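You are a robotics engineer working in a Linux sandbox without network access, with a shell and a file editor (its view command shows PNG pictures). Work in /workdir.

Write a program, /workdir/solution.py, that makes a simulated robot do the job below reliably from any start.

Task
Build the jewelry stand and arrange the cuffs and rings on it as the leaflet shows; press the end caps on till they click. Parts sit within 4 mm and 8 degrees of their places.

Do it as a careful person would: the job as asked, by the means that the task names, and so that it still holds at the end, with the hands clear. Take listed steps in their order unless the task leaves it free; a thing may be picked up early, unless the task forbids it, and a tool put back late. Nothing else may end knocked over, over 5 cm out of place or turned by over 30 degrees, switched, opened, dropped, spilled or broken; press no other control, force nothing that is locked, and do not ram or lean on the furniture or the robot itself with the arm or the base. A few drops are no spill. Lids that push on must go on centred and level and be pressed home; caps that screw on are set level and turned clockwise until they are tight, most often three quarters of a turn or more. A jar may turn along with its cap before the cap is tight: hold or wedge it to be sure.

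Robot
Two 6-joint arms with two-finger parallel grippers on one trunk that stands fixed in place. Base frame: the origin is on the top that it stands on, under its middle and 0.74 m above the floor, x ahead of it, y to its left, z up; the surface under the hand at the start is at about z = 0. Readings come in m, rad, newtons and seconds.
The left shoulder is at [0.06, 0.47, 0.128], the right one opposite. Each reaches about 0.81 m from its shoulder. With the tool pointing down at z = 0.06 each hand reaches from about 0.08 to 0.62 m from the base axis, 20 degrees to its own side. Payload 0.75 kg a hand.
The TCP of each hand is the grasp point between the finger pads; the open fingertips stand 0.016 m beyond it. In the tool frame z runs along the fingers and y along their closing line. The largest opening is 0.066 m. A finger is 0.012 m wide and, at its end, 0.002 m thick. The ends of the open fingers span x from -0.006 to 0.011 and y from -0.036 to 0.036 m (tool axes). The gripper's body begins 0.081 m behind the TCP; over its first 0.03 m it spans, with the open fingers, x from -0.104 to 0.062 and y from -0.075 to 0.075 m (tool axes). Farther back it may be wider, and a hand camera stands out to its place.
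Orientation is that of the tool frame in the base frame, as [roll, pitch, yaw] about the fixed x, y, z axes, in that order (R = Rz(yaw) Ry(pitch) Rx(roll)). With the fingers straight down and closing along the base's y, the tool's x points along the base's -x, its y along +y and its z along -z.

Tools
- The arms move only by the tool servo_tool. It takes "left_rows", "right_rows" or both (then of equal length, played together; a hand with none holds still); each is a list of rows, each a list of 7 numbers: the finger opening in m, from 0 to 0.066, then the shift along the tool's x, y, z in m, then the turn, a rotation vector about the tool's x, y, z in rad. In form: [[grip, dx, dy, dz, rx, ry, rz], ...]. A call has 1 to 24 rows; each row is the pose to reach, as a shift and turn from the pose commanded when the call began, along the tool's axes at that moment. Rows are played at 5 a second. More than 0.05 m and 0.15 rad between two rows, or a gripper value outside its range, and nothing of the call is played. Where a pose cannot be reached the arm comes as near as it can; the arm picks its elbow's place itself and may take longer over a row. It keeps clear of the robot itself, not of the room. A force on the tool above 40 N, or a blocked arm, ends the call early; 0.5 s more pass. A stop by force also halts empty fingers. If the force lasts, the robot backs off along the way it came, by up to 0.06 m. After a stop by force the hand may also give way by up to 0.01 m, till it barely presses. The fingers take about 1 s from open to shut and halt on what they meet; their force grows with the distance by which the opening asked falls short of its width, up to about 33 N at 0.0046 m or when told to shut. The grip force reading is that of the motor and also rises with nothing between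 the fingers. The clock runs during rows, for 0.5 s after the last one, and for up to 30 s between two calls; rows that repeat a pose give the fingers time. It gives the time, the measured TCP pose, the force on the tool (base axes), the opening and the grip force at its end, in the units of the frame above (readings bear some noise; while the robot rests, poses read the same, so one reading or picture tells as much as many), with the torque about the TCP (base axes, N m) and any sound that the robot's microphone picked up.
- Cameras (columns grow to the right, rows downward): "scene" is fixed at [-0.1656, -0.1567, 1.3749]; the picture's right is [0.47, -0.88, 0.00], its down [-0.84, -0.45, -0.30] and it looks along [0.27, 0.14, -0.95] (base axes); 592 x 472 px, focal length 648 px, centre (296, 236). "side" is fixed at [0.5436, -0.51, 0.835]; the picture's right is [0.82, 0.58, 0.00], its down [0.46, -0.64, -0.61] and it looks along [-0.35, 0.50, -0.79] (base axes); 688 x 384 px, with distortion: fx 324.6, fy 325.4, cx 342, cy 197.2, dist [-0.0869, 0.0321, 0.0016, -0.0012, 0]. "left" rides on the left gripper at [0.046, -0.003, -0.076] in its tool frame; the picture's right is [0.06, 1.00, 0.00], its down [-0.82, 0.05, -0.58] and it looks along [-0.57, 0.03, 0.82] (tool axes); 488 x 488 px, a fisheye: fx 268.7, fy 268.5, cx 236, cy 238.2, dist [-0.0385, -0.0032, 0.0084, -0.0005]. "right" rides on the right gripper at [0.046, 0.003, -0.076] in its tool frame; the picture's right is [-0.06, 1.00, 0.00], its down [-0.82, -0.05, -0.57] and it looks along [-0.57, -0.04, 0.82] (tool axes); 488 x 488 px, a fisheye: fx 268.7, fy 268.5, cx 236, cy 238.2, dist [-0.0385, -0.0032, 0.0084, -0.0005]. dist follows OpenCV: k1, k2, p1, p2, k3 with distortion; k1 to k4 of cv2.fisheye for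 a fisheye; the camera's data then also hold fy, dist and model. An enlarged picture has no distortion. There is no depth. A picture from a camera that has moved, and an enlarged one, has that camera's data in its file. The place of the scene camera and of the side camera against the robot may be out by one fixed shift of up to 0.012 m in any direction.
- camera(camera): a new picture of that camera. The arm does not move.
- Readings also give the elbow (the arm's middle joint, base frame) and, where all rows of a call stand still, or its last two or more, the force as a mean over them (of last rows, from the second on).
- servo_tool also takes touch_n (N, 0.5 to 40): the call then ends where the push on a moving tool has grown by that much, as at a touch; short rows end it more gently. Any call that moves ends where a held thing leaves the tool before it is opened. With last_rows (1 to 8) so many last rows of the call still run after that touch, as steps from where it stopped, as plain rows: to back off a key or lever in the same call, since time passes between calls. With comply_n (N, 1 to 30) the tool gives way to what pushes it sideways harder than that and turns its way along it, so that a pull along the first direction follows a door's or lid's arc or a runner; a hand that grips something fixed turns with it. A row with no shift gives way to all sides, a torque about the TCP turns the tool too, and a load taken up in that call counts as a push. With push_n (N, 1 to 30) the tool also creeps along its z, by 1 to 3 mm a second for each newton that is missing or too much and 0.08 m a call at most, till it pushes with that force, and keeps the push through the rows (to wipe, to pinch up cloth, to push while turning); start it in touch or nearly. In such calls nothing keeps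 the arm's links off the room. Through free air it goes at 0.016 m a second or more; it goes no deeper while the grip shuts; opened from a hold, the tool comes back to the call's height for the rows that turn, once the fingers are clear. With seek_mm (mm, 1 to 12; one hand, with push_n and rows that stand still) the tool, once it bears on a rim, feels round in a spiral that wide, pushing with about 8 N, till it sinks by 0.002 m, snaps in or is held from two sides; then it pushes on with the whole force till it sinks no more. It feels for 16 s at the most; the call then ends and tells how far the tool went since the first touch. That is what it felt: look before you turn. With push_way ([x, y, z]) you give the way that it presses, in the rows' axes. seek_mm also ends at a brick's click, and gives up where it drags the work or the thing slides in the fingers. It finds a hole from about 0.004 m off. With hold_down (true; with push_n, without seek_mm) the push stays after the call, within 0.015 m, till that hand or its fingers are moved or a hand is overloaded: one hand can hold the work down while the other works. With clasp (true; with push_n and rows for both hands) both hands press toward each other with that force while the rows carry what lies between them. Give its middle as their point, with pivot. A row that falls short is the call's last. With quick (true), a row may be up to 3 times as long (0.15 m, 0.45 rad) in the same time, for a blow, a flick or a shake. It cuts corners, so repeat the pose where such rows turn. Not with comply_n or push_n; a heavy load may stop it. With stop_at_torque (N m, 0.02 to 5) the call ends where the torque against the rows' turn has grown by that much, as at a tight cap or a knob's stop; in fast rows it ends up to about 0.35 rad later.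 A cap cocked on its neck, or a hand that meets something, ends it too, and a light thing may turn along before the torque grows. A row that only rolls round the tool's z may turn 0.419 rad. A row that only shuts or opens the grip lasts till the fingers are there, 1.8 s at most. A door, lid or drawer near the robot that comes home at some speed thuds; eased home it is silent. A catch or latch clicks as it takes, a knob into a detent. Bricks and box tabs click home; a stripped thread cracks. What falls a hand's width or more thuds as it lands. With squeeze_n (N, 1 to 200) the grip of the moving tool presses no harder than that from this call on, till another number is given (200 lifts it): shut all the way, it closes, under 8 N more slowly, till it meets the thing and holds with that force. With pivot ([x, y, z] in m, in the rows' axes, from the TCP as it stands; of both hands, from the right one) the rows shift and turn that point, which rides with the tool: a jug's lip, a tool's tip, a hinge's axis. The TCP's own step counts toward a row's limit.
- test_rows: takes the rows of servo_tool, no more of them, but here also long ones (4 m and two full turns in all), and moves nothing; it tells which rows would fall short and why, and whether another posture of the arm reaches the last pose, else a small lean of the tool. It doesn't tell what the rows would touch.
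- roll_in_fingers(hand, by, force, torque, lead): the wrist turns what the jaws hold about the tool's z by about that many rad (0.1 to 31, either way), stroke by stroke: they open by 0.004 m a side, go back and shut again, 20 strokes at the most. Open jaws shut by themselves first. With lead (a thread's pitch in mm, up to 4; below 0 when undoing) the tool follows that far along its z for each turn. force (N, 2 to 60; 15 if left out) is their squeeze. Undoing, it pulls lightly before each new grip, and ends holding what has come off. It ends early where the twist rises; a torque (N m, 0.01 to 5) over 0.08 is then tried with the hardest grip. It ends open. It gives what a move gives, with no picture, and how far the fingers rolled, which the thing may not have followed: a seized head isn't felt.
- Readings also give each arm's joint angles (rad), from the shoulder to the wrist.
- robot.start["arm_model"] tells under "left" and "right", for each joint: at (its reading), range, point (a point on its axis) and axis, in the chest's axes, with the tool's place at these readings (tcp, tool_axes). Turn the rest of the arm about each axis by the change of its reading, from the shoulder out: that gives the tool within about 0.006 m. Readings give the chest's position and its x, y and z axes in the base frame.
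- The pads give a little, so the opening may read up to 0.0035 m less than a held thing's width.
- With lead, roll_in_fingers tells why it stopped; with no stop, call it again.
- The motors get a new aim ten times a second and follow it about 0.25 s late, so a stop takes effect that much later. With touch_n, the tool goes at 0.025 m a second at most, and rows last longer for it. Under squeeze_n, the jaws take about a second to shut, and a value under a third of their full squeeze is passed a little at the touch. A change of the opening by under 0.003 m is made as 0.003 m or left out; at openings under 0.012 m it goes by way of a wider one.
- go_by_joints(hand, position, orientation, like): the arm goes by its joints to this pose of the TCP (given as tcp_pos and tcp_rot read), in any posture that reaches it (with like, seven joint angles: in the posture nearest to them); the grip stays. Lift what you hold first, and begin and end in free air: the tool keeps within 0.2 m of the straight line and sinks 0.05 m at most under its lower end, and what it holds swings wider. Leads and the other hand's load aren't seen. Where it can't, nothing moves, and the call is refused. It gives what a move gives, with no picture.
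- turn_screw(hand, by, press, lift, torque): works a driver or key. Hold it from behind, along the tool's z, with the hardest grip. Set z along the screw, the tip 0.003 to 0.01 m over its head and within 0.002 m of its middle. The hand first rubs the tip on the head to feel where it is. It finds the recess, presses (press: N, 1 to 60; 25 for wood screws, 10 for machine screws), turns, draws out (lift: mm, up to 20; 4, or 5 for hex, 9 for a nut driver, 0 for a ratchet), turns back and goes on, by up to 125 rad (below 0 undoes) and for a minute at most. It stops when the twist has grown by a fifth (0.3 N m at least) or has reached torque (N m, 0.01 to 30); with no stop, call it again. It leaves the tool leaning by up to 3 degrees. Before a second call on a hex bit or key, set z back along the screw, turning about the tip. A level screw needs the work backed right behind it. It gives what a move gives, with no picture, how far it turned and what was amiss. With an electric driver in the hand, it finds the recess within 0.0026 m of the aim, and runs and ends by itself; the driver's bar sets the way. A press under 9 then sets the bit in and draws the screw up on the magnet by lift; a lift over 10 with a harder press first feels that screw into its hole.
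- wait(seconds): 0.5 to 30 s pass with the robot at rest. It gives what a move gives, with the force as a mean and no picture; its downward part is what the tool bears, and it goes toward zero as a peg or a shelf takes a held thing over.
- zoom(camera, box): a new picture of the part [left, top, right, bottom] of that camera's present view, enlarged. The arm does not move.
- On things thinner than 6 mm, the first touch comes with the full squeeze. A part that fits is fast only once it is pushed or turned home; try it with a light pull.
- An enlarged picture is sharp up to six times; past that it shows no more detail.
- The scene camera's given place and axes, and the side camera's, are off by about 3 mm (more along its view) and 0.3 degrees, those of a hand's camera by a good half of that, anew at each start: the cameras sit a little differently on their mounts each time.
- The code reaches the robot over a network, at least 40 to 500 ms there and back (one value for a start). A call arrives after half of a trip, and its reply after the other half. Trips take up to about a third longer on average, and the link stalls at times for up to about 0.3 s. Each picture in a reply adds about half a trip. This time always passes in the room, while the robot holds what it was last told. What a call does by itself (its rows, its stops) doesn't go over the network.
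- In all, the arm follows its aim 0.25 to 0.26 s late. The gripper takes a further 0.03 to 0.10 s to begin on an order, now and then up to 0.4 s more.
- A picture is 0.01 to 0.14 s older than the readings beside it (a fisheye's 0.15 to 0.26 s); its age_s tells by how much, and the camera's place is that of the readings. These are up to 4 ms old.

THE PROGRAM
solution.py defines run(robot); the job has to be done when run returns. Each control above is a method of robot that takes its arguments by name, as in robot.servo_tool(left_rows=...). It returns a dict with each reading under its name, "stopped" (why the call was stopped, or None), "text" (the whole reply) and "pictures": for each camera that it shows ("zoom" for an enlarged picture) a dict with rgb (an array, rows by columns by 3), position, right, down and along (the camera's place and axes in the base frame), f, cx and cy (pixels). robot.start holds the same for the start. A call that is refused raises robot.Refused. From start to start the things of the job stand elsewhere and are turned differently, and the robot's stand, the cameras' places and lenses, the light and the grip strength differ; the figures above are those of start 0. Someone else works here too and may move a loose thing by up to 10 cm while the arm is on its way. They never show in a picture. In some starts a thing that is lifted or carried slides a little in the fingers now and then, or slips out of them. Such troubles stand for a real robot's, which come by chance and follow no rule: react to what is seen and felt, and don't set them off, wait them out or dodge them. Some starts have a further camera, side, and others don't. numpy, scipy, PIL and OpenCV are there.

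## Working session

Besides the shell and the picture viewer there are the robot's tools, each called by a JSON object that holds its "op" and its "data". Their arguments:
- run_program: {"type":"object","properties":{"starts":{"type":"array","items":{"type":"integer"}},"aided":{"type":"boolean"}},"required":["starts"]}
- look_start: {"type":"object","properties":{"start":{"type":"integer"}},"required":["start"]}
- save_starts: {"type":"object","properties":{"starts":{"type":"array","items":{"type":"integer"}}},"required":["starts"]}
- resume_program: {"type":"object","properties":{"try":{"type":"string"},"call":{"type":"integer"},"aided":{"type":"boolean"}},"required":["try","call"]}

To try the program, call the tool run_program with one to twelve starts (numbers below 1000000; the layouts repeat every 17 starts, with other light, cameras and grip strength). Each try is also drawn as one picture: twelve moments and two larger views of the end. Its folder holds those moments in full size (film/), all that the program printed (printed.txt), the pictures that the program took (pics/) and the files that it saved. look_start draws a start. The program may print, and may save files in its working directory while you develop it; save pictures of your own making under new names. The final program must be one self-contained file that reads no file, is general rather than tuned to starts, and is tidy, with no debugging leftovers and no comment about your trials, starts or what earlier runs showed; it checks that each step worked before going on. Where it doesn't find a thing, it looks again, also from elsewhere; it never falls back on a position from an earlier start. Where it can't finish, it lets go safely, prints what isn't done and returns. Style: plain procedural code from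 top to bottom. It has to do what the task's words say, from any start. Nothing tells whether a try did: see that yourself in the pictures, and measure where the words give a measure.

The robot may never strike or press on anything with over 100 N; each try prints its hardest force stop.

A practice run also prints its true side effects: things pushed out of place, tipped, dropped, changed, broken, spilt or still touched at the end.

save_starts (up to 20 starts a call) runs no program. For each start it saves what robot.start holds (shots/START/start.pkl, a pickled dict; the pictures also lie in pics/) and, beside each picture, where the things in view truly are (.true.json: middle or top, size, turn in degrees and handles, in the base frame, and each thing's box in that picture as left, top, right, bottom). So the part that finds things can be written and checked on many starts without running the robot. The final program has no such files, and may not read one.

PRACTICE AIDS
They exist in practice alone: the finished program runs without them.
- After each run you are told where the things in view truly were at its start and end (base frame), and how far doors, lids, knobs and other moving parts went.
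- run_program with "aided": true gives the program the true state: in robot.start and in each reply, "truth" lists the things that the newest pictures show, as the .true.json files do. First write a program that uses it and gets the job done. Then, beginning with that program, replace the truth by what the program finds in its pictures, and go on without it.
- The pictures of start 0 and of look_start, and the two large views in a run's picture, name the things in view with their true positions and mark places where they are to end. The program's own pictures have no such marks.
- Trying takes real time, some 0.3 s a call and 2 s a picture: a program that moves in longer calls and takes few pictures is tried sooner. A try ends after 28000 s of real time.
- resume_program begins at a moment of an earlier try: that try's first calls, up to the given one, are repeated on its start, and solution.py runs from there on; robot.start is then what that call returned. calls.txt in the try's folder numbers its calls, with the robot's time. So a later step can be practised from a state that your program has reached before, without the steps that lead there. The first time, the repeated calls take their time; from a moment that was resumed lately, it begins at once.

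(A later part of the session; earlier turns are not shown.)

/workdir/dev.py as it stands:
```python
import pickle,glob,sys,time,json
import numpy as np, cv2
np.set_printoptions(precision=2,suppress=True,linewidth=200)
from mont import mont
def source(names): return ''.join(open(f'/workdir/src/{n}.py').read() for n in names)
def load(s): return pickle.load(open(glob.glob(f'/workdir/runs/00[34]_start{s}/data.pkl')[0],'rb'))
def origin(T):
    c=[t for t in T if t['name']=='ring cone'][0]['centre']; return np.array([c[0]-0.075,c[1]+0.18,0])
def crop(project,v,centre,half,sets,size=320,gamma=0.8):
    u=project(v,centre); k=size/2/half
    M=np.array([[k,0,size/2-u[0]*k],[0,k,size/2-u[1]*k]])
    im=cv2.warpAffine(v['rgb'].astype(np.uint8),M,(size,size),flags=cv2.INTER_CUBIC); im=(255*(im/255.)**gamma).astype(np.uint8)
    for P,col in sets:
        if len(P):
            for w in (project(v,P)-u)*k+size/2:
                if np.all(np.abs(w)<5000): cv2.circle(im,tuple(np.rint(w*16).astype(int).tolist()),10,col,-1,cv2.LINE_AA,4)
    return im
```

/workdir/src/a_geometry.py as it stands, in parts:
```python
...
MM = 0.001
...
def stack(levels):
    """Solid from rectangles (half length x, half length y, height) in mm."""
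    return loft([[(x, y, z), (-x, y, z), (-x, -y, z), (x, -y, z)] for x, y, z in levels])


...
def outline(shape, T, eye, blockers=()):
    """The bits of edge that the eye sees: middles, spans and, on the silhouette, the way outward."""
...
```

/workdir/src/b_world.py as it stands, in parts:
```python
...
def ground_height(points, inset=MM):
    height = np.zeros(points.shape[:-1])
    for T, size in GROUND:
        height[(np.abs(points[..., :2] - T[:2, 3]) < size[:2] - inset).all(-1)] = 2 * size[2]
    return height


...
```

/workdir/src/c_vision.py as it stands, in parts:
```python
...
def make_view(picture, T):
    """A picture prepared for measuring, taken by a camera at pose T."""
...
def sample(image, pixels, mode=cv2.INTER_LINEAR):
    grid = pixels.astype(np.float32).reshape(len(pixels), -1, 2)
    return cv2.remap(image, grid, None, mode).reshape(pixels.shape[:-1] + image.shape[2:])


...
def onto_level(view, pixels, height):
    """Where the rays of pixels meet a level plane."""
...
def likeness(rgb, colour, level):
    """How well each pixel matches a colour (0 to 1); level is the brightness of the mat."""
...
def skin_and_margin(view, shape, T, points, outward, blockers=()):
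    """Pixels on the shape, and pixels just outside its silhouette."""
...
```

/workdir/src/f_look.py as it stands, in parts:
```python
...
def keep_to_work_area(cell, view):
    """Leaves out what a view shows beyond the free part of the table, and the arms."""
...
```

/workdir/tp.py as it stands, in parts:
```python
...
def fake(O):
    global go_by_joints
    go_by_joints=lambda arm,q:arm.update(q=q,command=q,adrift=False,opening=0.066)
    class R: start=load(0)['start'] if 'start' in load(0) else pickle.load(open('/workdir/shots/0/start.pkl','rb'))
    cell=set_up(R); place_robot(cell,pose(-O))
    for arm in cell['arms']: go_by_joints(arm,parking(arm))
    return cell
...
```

```bash
cd /workdir && awk '/PLAN 161/,/SETBACK 233/' runs/029_start1038/log.txt | grep -v "glide" | cut -c1-210 | head -70; ls runs/029_start1038/ov | grep jpg | awk -F. '$1>=172 && $1<=233' | tr '\n' ' '
```

```text
295 PLAN 161 velvet bar left cost 1.3 direct w32 tilts 10 10 1.1s
302     travel 162 l 7s q [-23.   5. 113.   1.  73.  -0.] miss [ 1.4  2.2  1.   6.9 -2.8  2.9] 
303   look 164 l sup 0.76 len 0.13  corr [ 0.7  0.8 -2.7] [0.5 0.4 0.7] rest [-0.1  0.4 -0.3 -0.7 -0.6  2.3]
303   sight 164 velvet bar 0.71/0.61 0.48/0.41 0.72/0.64 moved [ 0.5  0.4 -0.1  0.   0.2 -0.2] [ 20.7 343.8  25.1][  0.  -0. 159.] err[-0.3 -0.2  0.1] tilt 0/23
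306   look 167 l sup 0.83 len 0.10  corr [-0.5  0.2  1.1] [ 0.  -0.1  0.1] rest [-0.2  0.4 -0.4 -0.2 -0.8  1. ]
306   sight 167 velvet bar 0.71/0.49 0.43/0.22 0.72/0.54 0.76/0.63 0.71/0.49 moved [ 0.5 -0.1  0.1  0.3  0.2 -0.1] [ 21.1 343.7  25.2][ -0.  -0. 159.] err[ 0.1 -0.3  0.2] tilt 0/23
311     grip 0.0 -> 30.4 32.2
316    REPLY 172 stopped in row 13 (left hand): the held thing left the tool; the commanded pose is now the measured one ['heard: thud', 'stopped in row 13 (left hand): the held thing left the tool; the command
316 SETBACK 172 the left arm was stopped: stopped in row 13 (left hand): the held thing left the tool; the commanded pose is now the measured one
320     grip 20.0 -> 20.0 0.1
325     grip 74.5 -> 65.5 0.1
331     travel 179 l 5s q [  0. -23.  94.   0. 110.   0.] miss [-1.  -2.9 -1.3  2.8  3.2 -0.7] resync
331 search 191 11s
331    found velvet bar None m0.31 
350     travel 192 l 19s q [-29.  -3. 101.   2.  78. -66.] miss [-1.8  6.5 -4.2  1.8  3.  -3.8] 
351   look 194 l sup 0.92 len 0.28  corr [1.4 2.  1.4] [-0.3  0.5 -0.9] rest [ 0.1 -0.   0.3 -1.2 -1.8 -1.2]
351 search 194 1s
351    found velvet bar None m0.31 
356     travel 195 l 5s q [-53.  -1. 103.   5.  60. -98.] miss [-0.2  3.2  3.2 -3.2  2.6 -1.2] 
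357   look 197 l sup 0.79 len 0.43  corr [ 1.3 -2.  -1.6] [-0.8  0.1  0.1] rest [ 0.7 -0.1  0.1 -1.5  1.3  1.2]
357 search 197 12s
357    found velvet bar None m0.31 
378     travel 199 l 22s q [-29. -23. 121.   0.  79. 104.] miss [ 0.8  0.5 -2.6 -3.4 -0.5  4.2] 
380   look 201 l sup 0.93 len 0.31  corr [-2.1 -3.   1. ] [ 0.3 -0.6 -0.3] rest [ 0.3  0.4  0.3  1.7  2.5 -0.9]
380 search 201 11s
380    found velvet bar None m0.31 
395     travel 202 l 16s q [-65.  -1. 100.   2.  77.   1.] miss [-1.7  1.8  0.3  4.1  0.8 -6.6] 
396   look 204 l sup 0.81 len 0.50  corr [-1.1 -3.3  0. ] [0.2 0.4 0.3] rest [ 0.1 -0.  -0.   1.1  2.9 -0. ]
396 search 204 13s
396    found velvet bar None m0.31 
418     travel 206 l 21s q [ -11.  -27.  124.    3.   80. -102.] miss [ 5.2 -2.9 -4.3 -2.5 -1.9  3.1] 
419   look 208 l sup 0.81 len 0.20  corr [0.9 2.1 0.7] [-1.2 -0.  -2.5] rest [ 1.   0.   2.1 -1.  -1.3 -0.7]
419 search 208 8s
419    found velvet bar None m0.31 
432     travel 209 l 13s q [  0. -23.  94.   0. 110.   0.] miss [-0.9  1.3  4.  -1.7 -0.2  5.2] 
437     travel 210 r 5s q [ 16.  -4. 103.  -4.  76. -68.] miss [ 0.3  3.9  2.5 -7.8  1.1  4. ] 
438   look 212 r sup 0.83 len 0.42  corr [ 2.  -1.   0.1] [-0.5 -0.8  0. ] rest [ 0.1  0.2 -0.1 -1.2  0.6 -0.2]
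438 search 212 9s
438    found velvet bar None m0.31 
452     travel 213 r 13s q [ 39.  -1. 104.  -2.  57. -99.] miss [-3.7  1.7  2.8  4.   0.2 -6.8] 
453   look 215 r sup 0.82 len 0.55  corr [-0.8 -2.1  1. ] [ 0.2 -0.4  0.7] rest [-0.   0.4 -0.6  0.3  1.5 -0.9]
453 search 215 11s
453    found velvet bar None m0.31 
473     travel 217 r 20s q [ 57. -23. 121.  -6.  77. 103.] miss [ 2.7 -3.6  3.4  1.3  1.8 -1.9] 
474   look 219 r sup 0.85 len 0.41  corr [ 1.7 -2.4  1.4] [ 0.1 -0.6 -0.7] rest [-0.1  0.6 -0.1 -1.3  1.6 -1.2]
474 search 219 8s
474    found velvet bar None m0.31 
489     travel 221 r 15s q [ 67.  -1. 100.  -5.  76.  -0.] miss [ 1.7  3.2 -5.1  1.8  4.   3.4] 
490   look 223 r sup 0.79 len 0.69  corr [ 1.5 -0.4  1.4] [0.1 1.  0.3] rest [-0.2 -0.4 -0.3 -1.2  0.4 -1.2]
490 search 223 11s
490    found velvet bar None m0.31 
508     travel 225 r 18s q [  72.  -24.  122.   -4.   77. -102.] miss [-0.5  0.3 -2.1  1.4  4.7 -4.7] 
509   look 227 r sup 0.75 len 0.54  corr [1.6 2.3 3.1] [-0.3 -0.2  0.1] rest [ 0.  -0.2 -0.4 -1.  -1.6 -2.7]
509 search 227 10s
509    found velvet bar None m0.31 
531     travel 230 r 22s q [ 15. -29. 125.  -6.  79. 104.] miss [-1.5 -0.6 -1.  -2.8  1.2  4.5] 
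532   look 232 r sup 0.86 len 0.22  corr [-1.   0.1  1.7] [-0.5 -0.7 -0.8] rest [ 0.4  0.3  0.3  0.4 -0.  -1.5]
532 search 232 7s
532    found velvet bar None m0.31 
546     travel 233 r 13s q [  0. -23.  94.   0. 110.   0.] miss [ 3.7  5.4 -6.7 -3.8  3.3  2.8] 
546 SETBACK 233 no velvet bar is in sight
191.jpg 194.jpg 197.jpg 201.jpg 204.jpg 208.jpg 212.jpg 215.jpg 219.jpg 223.jpg 227.jpg 232.jpg 
```

```bash
cd /workdir && python3 - <<'E'
import cv2,numpy as np
r='runs/029_start1038/ov/'
a=cv2.imread(r+'191.jpg'); print(a.shape); k=1200/a.shape[1]; a=cv2.resize(a,None,fx=k,fy=k,interpolation=cv2.INTER_AREA)
ims=[cv2.resize(cv2.imread(r+f'{n}.jpg'),(400,400),interpolation=cv2.INTER_AREA) for n in (194,197,201,204,208,212)]
cv2.imwrite('v/a.png',np.vstack([a,np.hstack(ims[:3]),np.hstack(ims[3:])]))
E
```

```text
(1455, 1444, 3)
```

View /workdir/v/a.png

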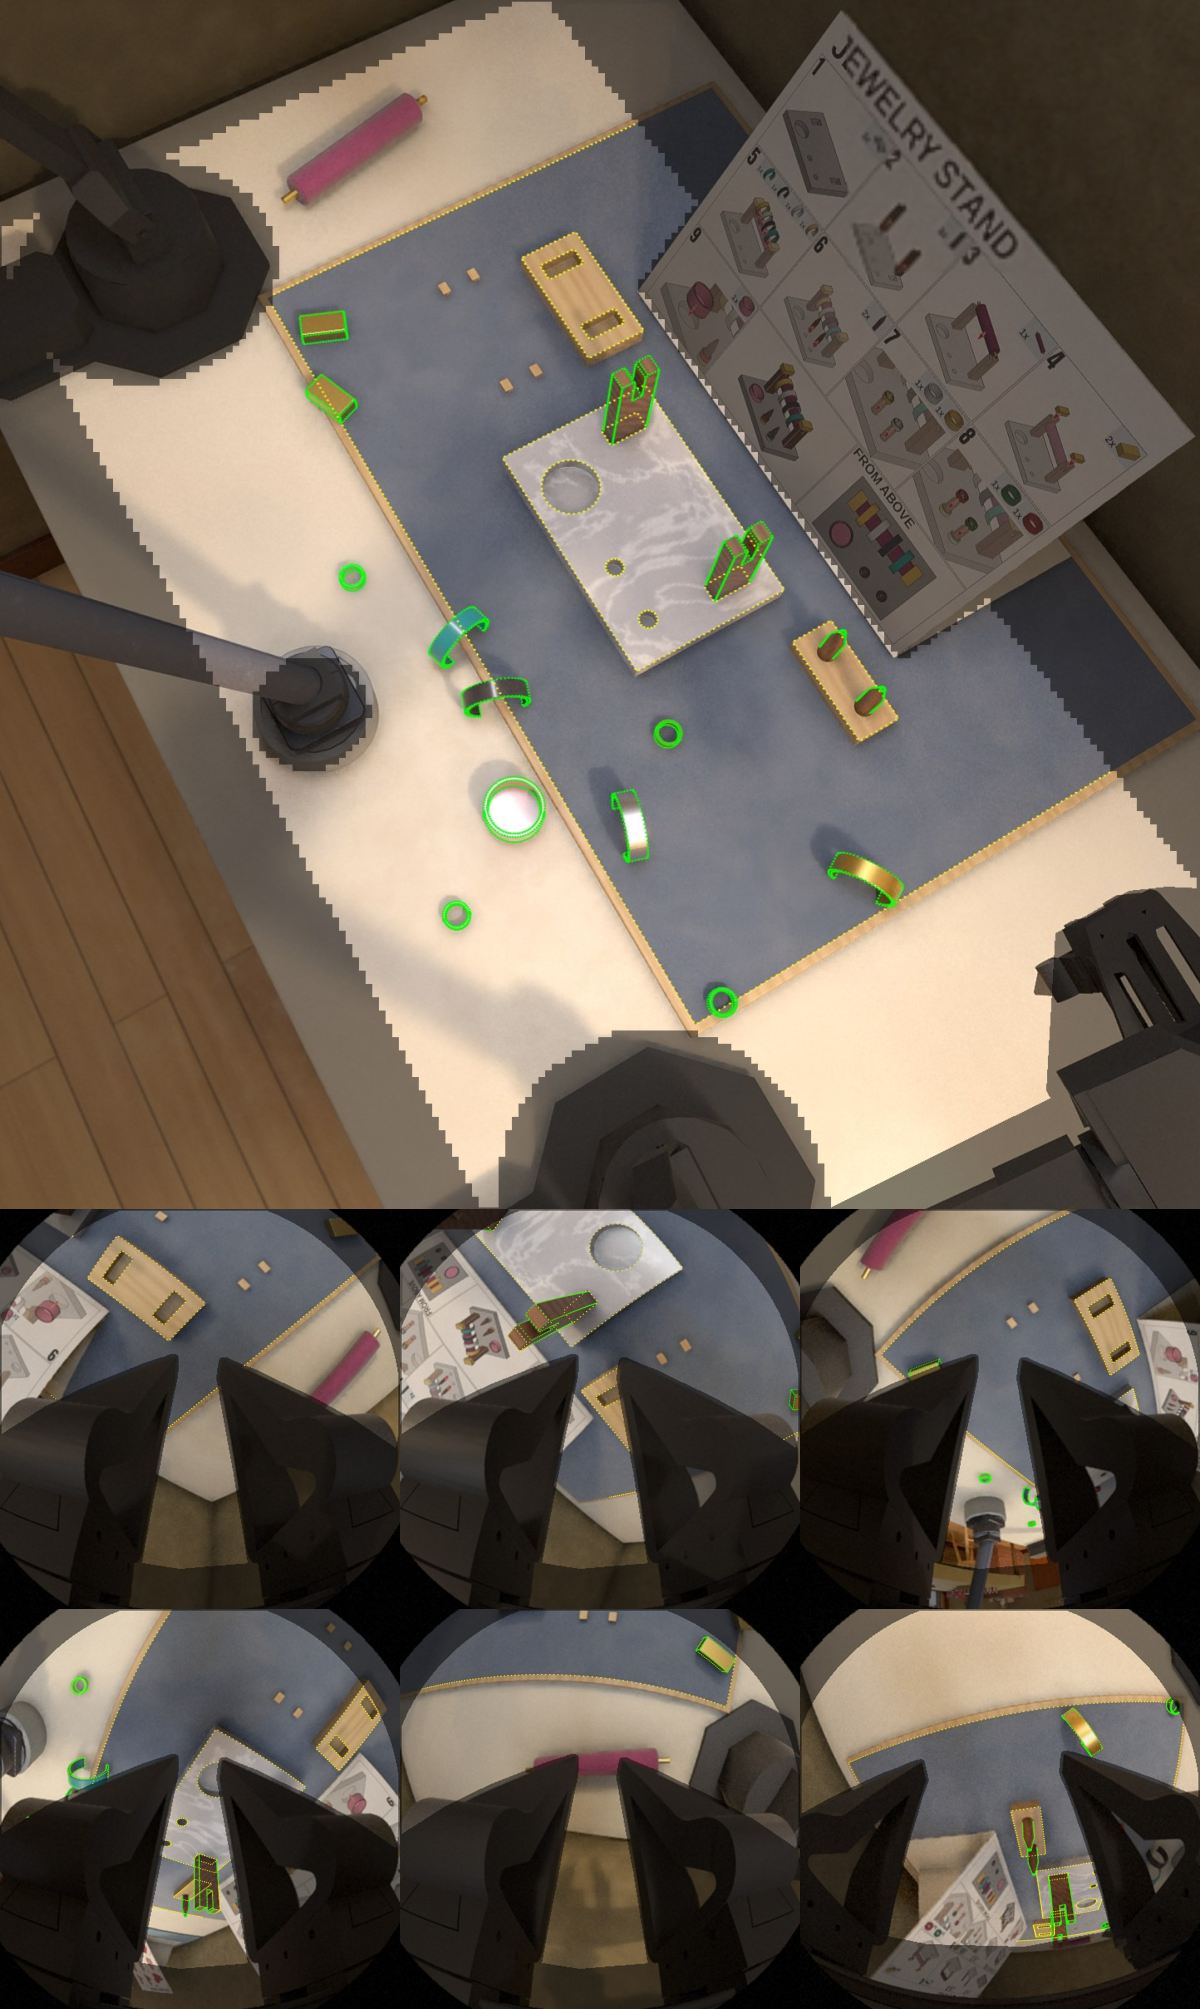

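```bash
cd /workdir && cat > wb.py <<'E'
from tp import *
import os
def hue(rgb):
    log=np.log(rgb+12); return np.stack([log[...,0]-log[...,1],(log[...,0]+log[...,1])/2-log[...,2]],-1)
out=[]
for run in sorted(glob.glob('runs/02[0-9]_*')):
    vs=sorted(glob.glob(run+'/view*.pkl'),key=lambda f:int(f.split('view')[-1][:-4]))
    fs=sorted(glob.glob(run+'/ov/[0-9]*.pkl'),key=lambda f:int(f.split('/')[-1][:-4]))
    if not vs or len(fs)<5 or int(vs[0].split('view')[-1][:-4])>30: continue
    w=pickle.load(open(vs[0],'rb')); d=pickle.load(open(fs[3],'rb'))
    v=make_view(dict(rgb=w['rgb'],f=w['f'][0],cx=w['centre'][0]+.5,cy=w['centre'][1]+.5),w['T'])
    cell=fake(d['O']); keep_to_work_area(cell,v)
    rows,columns=np.nonzero(v['free'][::12,::12]); pl=onto_level(v,np.c_[columns,rows]*12,5*MM); h=ground_height(pl); px=v['rgb'][rows*12,columns*12]
    mat=np.median(hue(px[(h>0)&(h<.01)]),0); tab=np.median(hue(px[h==0]),0)
    row={}
    for p,(n,T) in zip(cell['parts'],d['parts']):
        if T is None: continue
        pts,_,o=outline(p['shape'],T,v['T'][:3,3]); sk,_=skin_and_margin(v,p['shape'],T,pts,o); c=sample(v['rgb'],sk)
        row[n]=(np.median(hue(c),0),np.median(c.mean(1))/v['level'],likeness(c,p['colour'],v['level']).mean(),hue(c),c)
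    out.append((run,mat,tab,v['level'],row))
    print(run[5:],'mat',mat,'tab',tab,'lvl %.0f'%v['level'],*['%s%s%.1f/%.2f'%(k[:3],row[k][0],row[k][1],row[k][2]) for k in('velvet bar','walnut cone','red ring','black cuff','silver cuff') if k in row])
pickle.dump(out,open('v/wb.pkl','wb'))
E
export OMP_NUM_THREADS=1 OPENBLAS_NUM_THREADS=1; python3 wb.py
```

```text
020_start1021 mat [-0.06 -0.17] tab [0.08 0.15] lvl 81 vel[0.67 0.05]0.9/0.76 wal[0.41 0.56]0.5/0.77 red[1.1  0.53]0.5/0.81 bla[0.09 0.03]0.5/0.82 sil[0.05 0.03]1.2/0.81
020_start1023 mat [-0.08 -0.19] tab [0.07 0.15] lvl 87 vel[ 0.62 -0.02]0.9/0.91 wal[0.38 0.55]0.5/0.69 red[0.95 0.46]0.5/0.83 bla[ 0.03 -0.03]0.5/0.84 sil[0.1  0.13]1.1/0.78
020_start1029 mat [ 0.   -0.08] tab [0.   0.15] lvl 106 vel[0.64 0.08]1.0/0.44 wal[0.47 0.68]0.6/0.64 red[1.   0.68]0.7/0.46 bla[0.14 0.1 ]0.5/0.58 sil[0.14 0.22]1.6/0.94
021_start1020 mat [-0.07 -0.23] tab [0.08 0.11] lvl 88 vel[ 0.6  -0.02]0.9/0.88 wal[0.4  0.52]0.6/0.79 red[1.15 0.51]0.5/0.76 bla[ 0.04 -0.09]0.4/0.67 sil[ 0.05 -0.02]1.0/0.59
021_start1022 mat [-0.09 -0.2 ] tab [0.08 0.16] lvl 84 vel[0.61 0.01]1.0/0.83 wal[0.36 0.55]0.6/0.73 red[0.62 0.38]1.5/0.76 bla[0.06 0.04]0.4/0.85 sil[0.09 0.16]1.4/0.88
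021_start1029 mat [ 0.   -0.08] tab [0.   0.15] lvl 106 vel[0.64 0.08]1.0/0.44 wal[0.47 0.68]0.6/0.64 red[1.   0.68]0.7/0.46 bla[0.14 0.1 ]0.5/0.58 sil[0.14 0.22]1.6/0.94
021_start1032 mat [-0.09 -0.25] tab [0.07 0.1 ] lvl 84 vel[ 0.62 -0.03]1.0/0.82 wal[0.38 0.53]0.6/0.77 red[0.47 0.16]2.1/0.89 bla[0.09 0.02]0.6/0.54 sil[0.05 0.03]1.3/0.72
022_start1022 mat [-0.09 -0.2 ] tab [0.08 0.16] lvl 83 vel[0.61 0.01]1.0/0.83 wal[0.36 0.55]0.6/0.73 red[0.62 0.38]1.5/0.76 bla[0.06 0.04]0.4/0.85 sil[0.09 0.16]1.4/0.89
022_start1025 mat [-0.1  -0.25] tab [0.05 0.07] lvl 89 vel[ 0.56 -0.04]1.0/0.62 wal[0.34 0.48]0.6/0.74 red[1.01 0.33]0.5/0.63 bla[ 0.02 -0.1 ]0.5/0.61 sil[0.08 0.1 ]1.8/0.98
022_start1028 mat [-0.1  -0.24] tab [0.07 0.12] lvl 76 vel[ 0.63 -0.03]1.0/0.84 wal[0.36 0.49]0.6/0.79 red[0.94 0.43]0.5/0.76 bla[0.09 0.06]0.5/0.74 sil[ 0.01 -0.03]1.2/0.68
022_start1032 mat [-0.09 -0.25] tab [0.07 0.1 ] lvl 84 vel[ 0.62 -0.03]1.0/0.82 wal[0.38 0.53]0.6/0.76 red[0.47 0.16]2.1/0.89 bla[0.09 0.02]0.6/0.54 sil[0.05 0.03]1.3/0.72
023_start1024 mat [-0.02 -0.1 ] tab [0.13 0.24] lvl 83 vel[0.7  0.12]0.9/0.32 wal[0.43 0.64]0.6/0.68 red[0.79 0.56]0.9/0.35 bla[0.18 0.25]0.7/0.30 sil[0.09 0.13]1.7/0.88
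023_start1026 mat [-0.07 -0.21] tab [0.09 0.13] lvl 89 vel[0.64 0.01]1.0/0.92 wal[0.39 0.49]0.6/0.85 red[1.   0.44]0.4/0.74 bla[0.09 0.08]0.7/0.58 sil[ 0.02 -0.  ]1.2/0.72
023_start1027 mat [-0.11 -0.25] tab [0.05 0.08] lvl 63 vel[ 0.57 -0.05]1.0/0.74 wal[0.36 0.5 ]0.5/0.76 red[0.58 0.28]1.1/0.79 bla[ 0.03 -0.07]0.5/0.65 sil[ 0.06 -0.02]1.0/0.61
023_start1032 mat [-0.09 -0.25] tab [0.07 0.1 ] lvl 84 vel[ 0.62 -0.03]1.0/0.82 wal[0.38 0.53]0.6/0.77 red[0.47 0.16]2.1/0.89 bla[0.09 0.02]0.6/0.54 sil[0.05 0.03]1.3/0.72
024_start1030 mat [-0.09 -0.16] tab [0.08 0.2 ] lvl 79 vel[0.64 0.07]1.0/0.65 wal[0.4  0.59]0.8/0.87 red[0.86 0.46]1.4/0.96 bla[0.06 0.03]0.6/0.84 sil[0.04 0.07]1.6/0.85
024_start1031 mat [-0.03 -0.14] tab [0.12 0.22] lvl 79 vel[0.64 0.08]0.8/0.61 wal[0.41 0.57]0.5/0.75 red[1.03 0.67]1.2/0.40 bla[0.09 0.02]0.5/0.80 sil[0.11 0.12]1.7/0.77
024_start1033 mat [-0.1  -0.25] tab [0.   0.01] lvl 105 vel[ 0.61 -0.04]0.9/0.82 wal[0.34 0.45]0.5/0.71 red[0.8  0.46]0.5/0.50 bla[ 0.03 -0.08]0.5/0.74 sil[0.06 0.02]1.3/0.73
024_start1034 mat [-0.09 -0.19] tab [0.07 0.17] lvl 67 vel[0.6  0.01]0.9/0.86 wal[0.35 0.49]0.6/0.71 red[0.99 0.51]0.5/0.80 bla[0.09 0.06]0.5/0.76 sil[0.05 0.07]2.0/0.83
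027_start1022 mat [-0.09 -0.2 ] tab [0.08 0.16] lvl 83 vel[0.61 0.01]1.0/0.83 wal[0.36 0.49]0.6/0.81 red[0.62 0.38]1.5/0.76 bla[0.06 0.04]0.4/0.85 sil[0.09 0.16]1.4/0.89
027_start1025 mat [-0.1  -0.25] tab [0.05 0.07] lvl 89 vel[ 0.56 -0.04]1.0/0.62 wal[0.34 0.48]0.6/0.74 red[1.01 0.33]0.5/0.64 bla[ 0.02 -0.1 ]0.5/0.61 sil[0.08 0.1 ]1.8/0.98
027_start1035 mat [-0.11 -0.2 ] tab [0.05 0.15] lvl 67 vel[0.61 0.01]1.0/0.82 wal[0.35 0.57]0.5/0.55 red[1.03 0.44]0.5/0.76 bla[ 0.03 -0.03]0.5/0.80 sil[0.03 0.06]1.2/0.61
027_start1036 mat [-0.04 -0.13] tab [0.1  0.18] lvl 83 vel[0.67 0.06]0.9/0.69 wal[0.41 0.55]0.5/0.79 red[1.06 0.54]0.4/0.73 bla[0.14 0.1 ]0.8/0.34 sil[0.1 0.1]1.1/0.74
028_start1022 mat [-0.09 -0.2 ] tab [0.08 0.16] lvl 83 vel[0.61 0.01]1.0/0.83 wal[0.36 0.49]0.6/0.81 red[0.62 0.38]1.5/0.76 bla[0.06 0.04]0.4/0.85 sil[0.09 0.16]1.4/0.89
028_start1025 mat [-0.1  -0.25] tab [0.05 0.07] lvl 89 vel[ 0.56 -0.04]1.0/0.62 wal[0.34 0.48]0.6/0.74 red[1.01 0.33]0.5/0.63 bla[ 0.02 -0.1 ]0.5/0.61 sil[0.08 0.1 ]1.8/0.98
028_start1035 mat [-0.11 -0.2 ] tab [0.05 0.15] lvl 67 vel[0.61 0.01]1.0/0.82 wal[0.35 0.57]0.5/0.55 red[1.03 0.44]0.5/0.75 bla[ 0.03 -0.03]0.5/0.80 sil[0.02 0.06]1.2/0.61
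028_start1036 mat [-0.04 -0.13] tab [0.1  0.18] lvl 83 vel[0.67 0.06]0.9/0.69 wal[0.41 0.55]0.5/0.79 red[1.06 0.54]0.4/0.72 bla[0.14 0.1 ]0.8/0.34 sil[0.1 0.1]1.1/0.74
029_start1037 mat [-0.13 -0.21] tab [0.04 0.14] lvl 77 vel[ 0.61 -0.01]1.0/0.90 wal[0.3 0.5]0.6/0.44 red[1.1  0.53]0.5/0.78 bla[-0.01 -0.02]0.5/0.71 sil[0.02 0.01]1.0/0.80
029_start1038 mat [-0.01 -0.09] tab [0.14 0.26] lvl 80 vel[0.7  0.12]0.9/0.29 wal[0.48 0.71]0.6/0.51 red[1.13 0.61]0.8/0.84 bla[0.14 0.12]0.6/0.57 sil[0.09 0.08]1.1/0.83
029_start1042 mat [-0.04 -0.11] tab [0.08 0.22] lvl 99 vel[0.65 0.09]1.1/0.45 wal[0.43 0.66]0.6/0.59 red[1.1  0.56]0.5/0.86 bla[0.09 0.08]0.5/0.86 sil[0.14 0.27]1.6/0.65
029_start1045 mat [-0.04 -0.14] tab [0.1  0.18] lvl 81 vel[0.7  0.03]0.9/0.79 wal[0.41 0.55]0.6/0.79 red[1.   0.51]0.5/0.78 bla[0.16 0.14]0.5/0.57 sil[0.07 0.06]1.1/0.80
029_start1047 mat [-0.06 -0.16] tab [0.1  0.19] lvl 72 vel[0.68 0.04]1.1/0.76 wal[0.35 0.42]0.5/0.98 red[0.97 0.48]0.7/0.89 bla[0.1  0.08]0.6/0.76 sil[0.03 0.05]1.7/0.86
029_start1049 mat [-0.02 -0.12] tab [0.14 0.23] lvl 69 vel[0.55 0.1 ]1.0/0.37 wal[0.44 0.62]0.6/0.69 red[1.   0.55]1.1/0.59 sil[0.12 0.15]1.4/0.66
029_start1050 mat [-0.06 -0.19] tab [0.08 0.13] lvl 85 vel[0.54 0.01]0.9/0.81 wal[0.4  0.58]0.5/0.73 red[1.   0.67]0.6/0.50 bla[ 0.04 -0.07]0.4/0.81 sil[ 0.05 -0.01]1.0/0.60
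029_start1052 mat [-0.06 -0.17] tab [0.1  0.18] lvl 75 vel[0.72 0.03]1.1/0.71 wal[0.37 0.51]0.5/0.76 red[0.85 0.36]0.6/0.83 bla[0.1  0.05]0.6/0.76 sil[0.01 0.01]1.8/0.68
```

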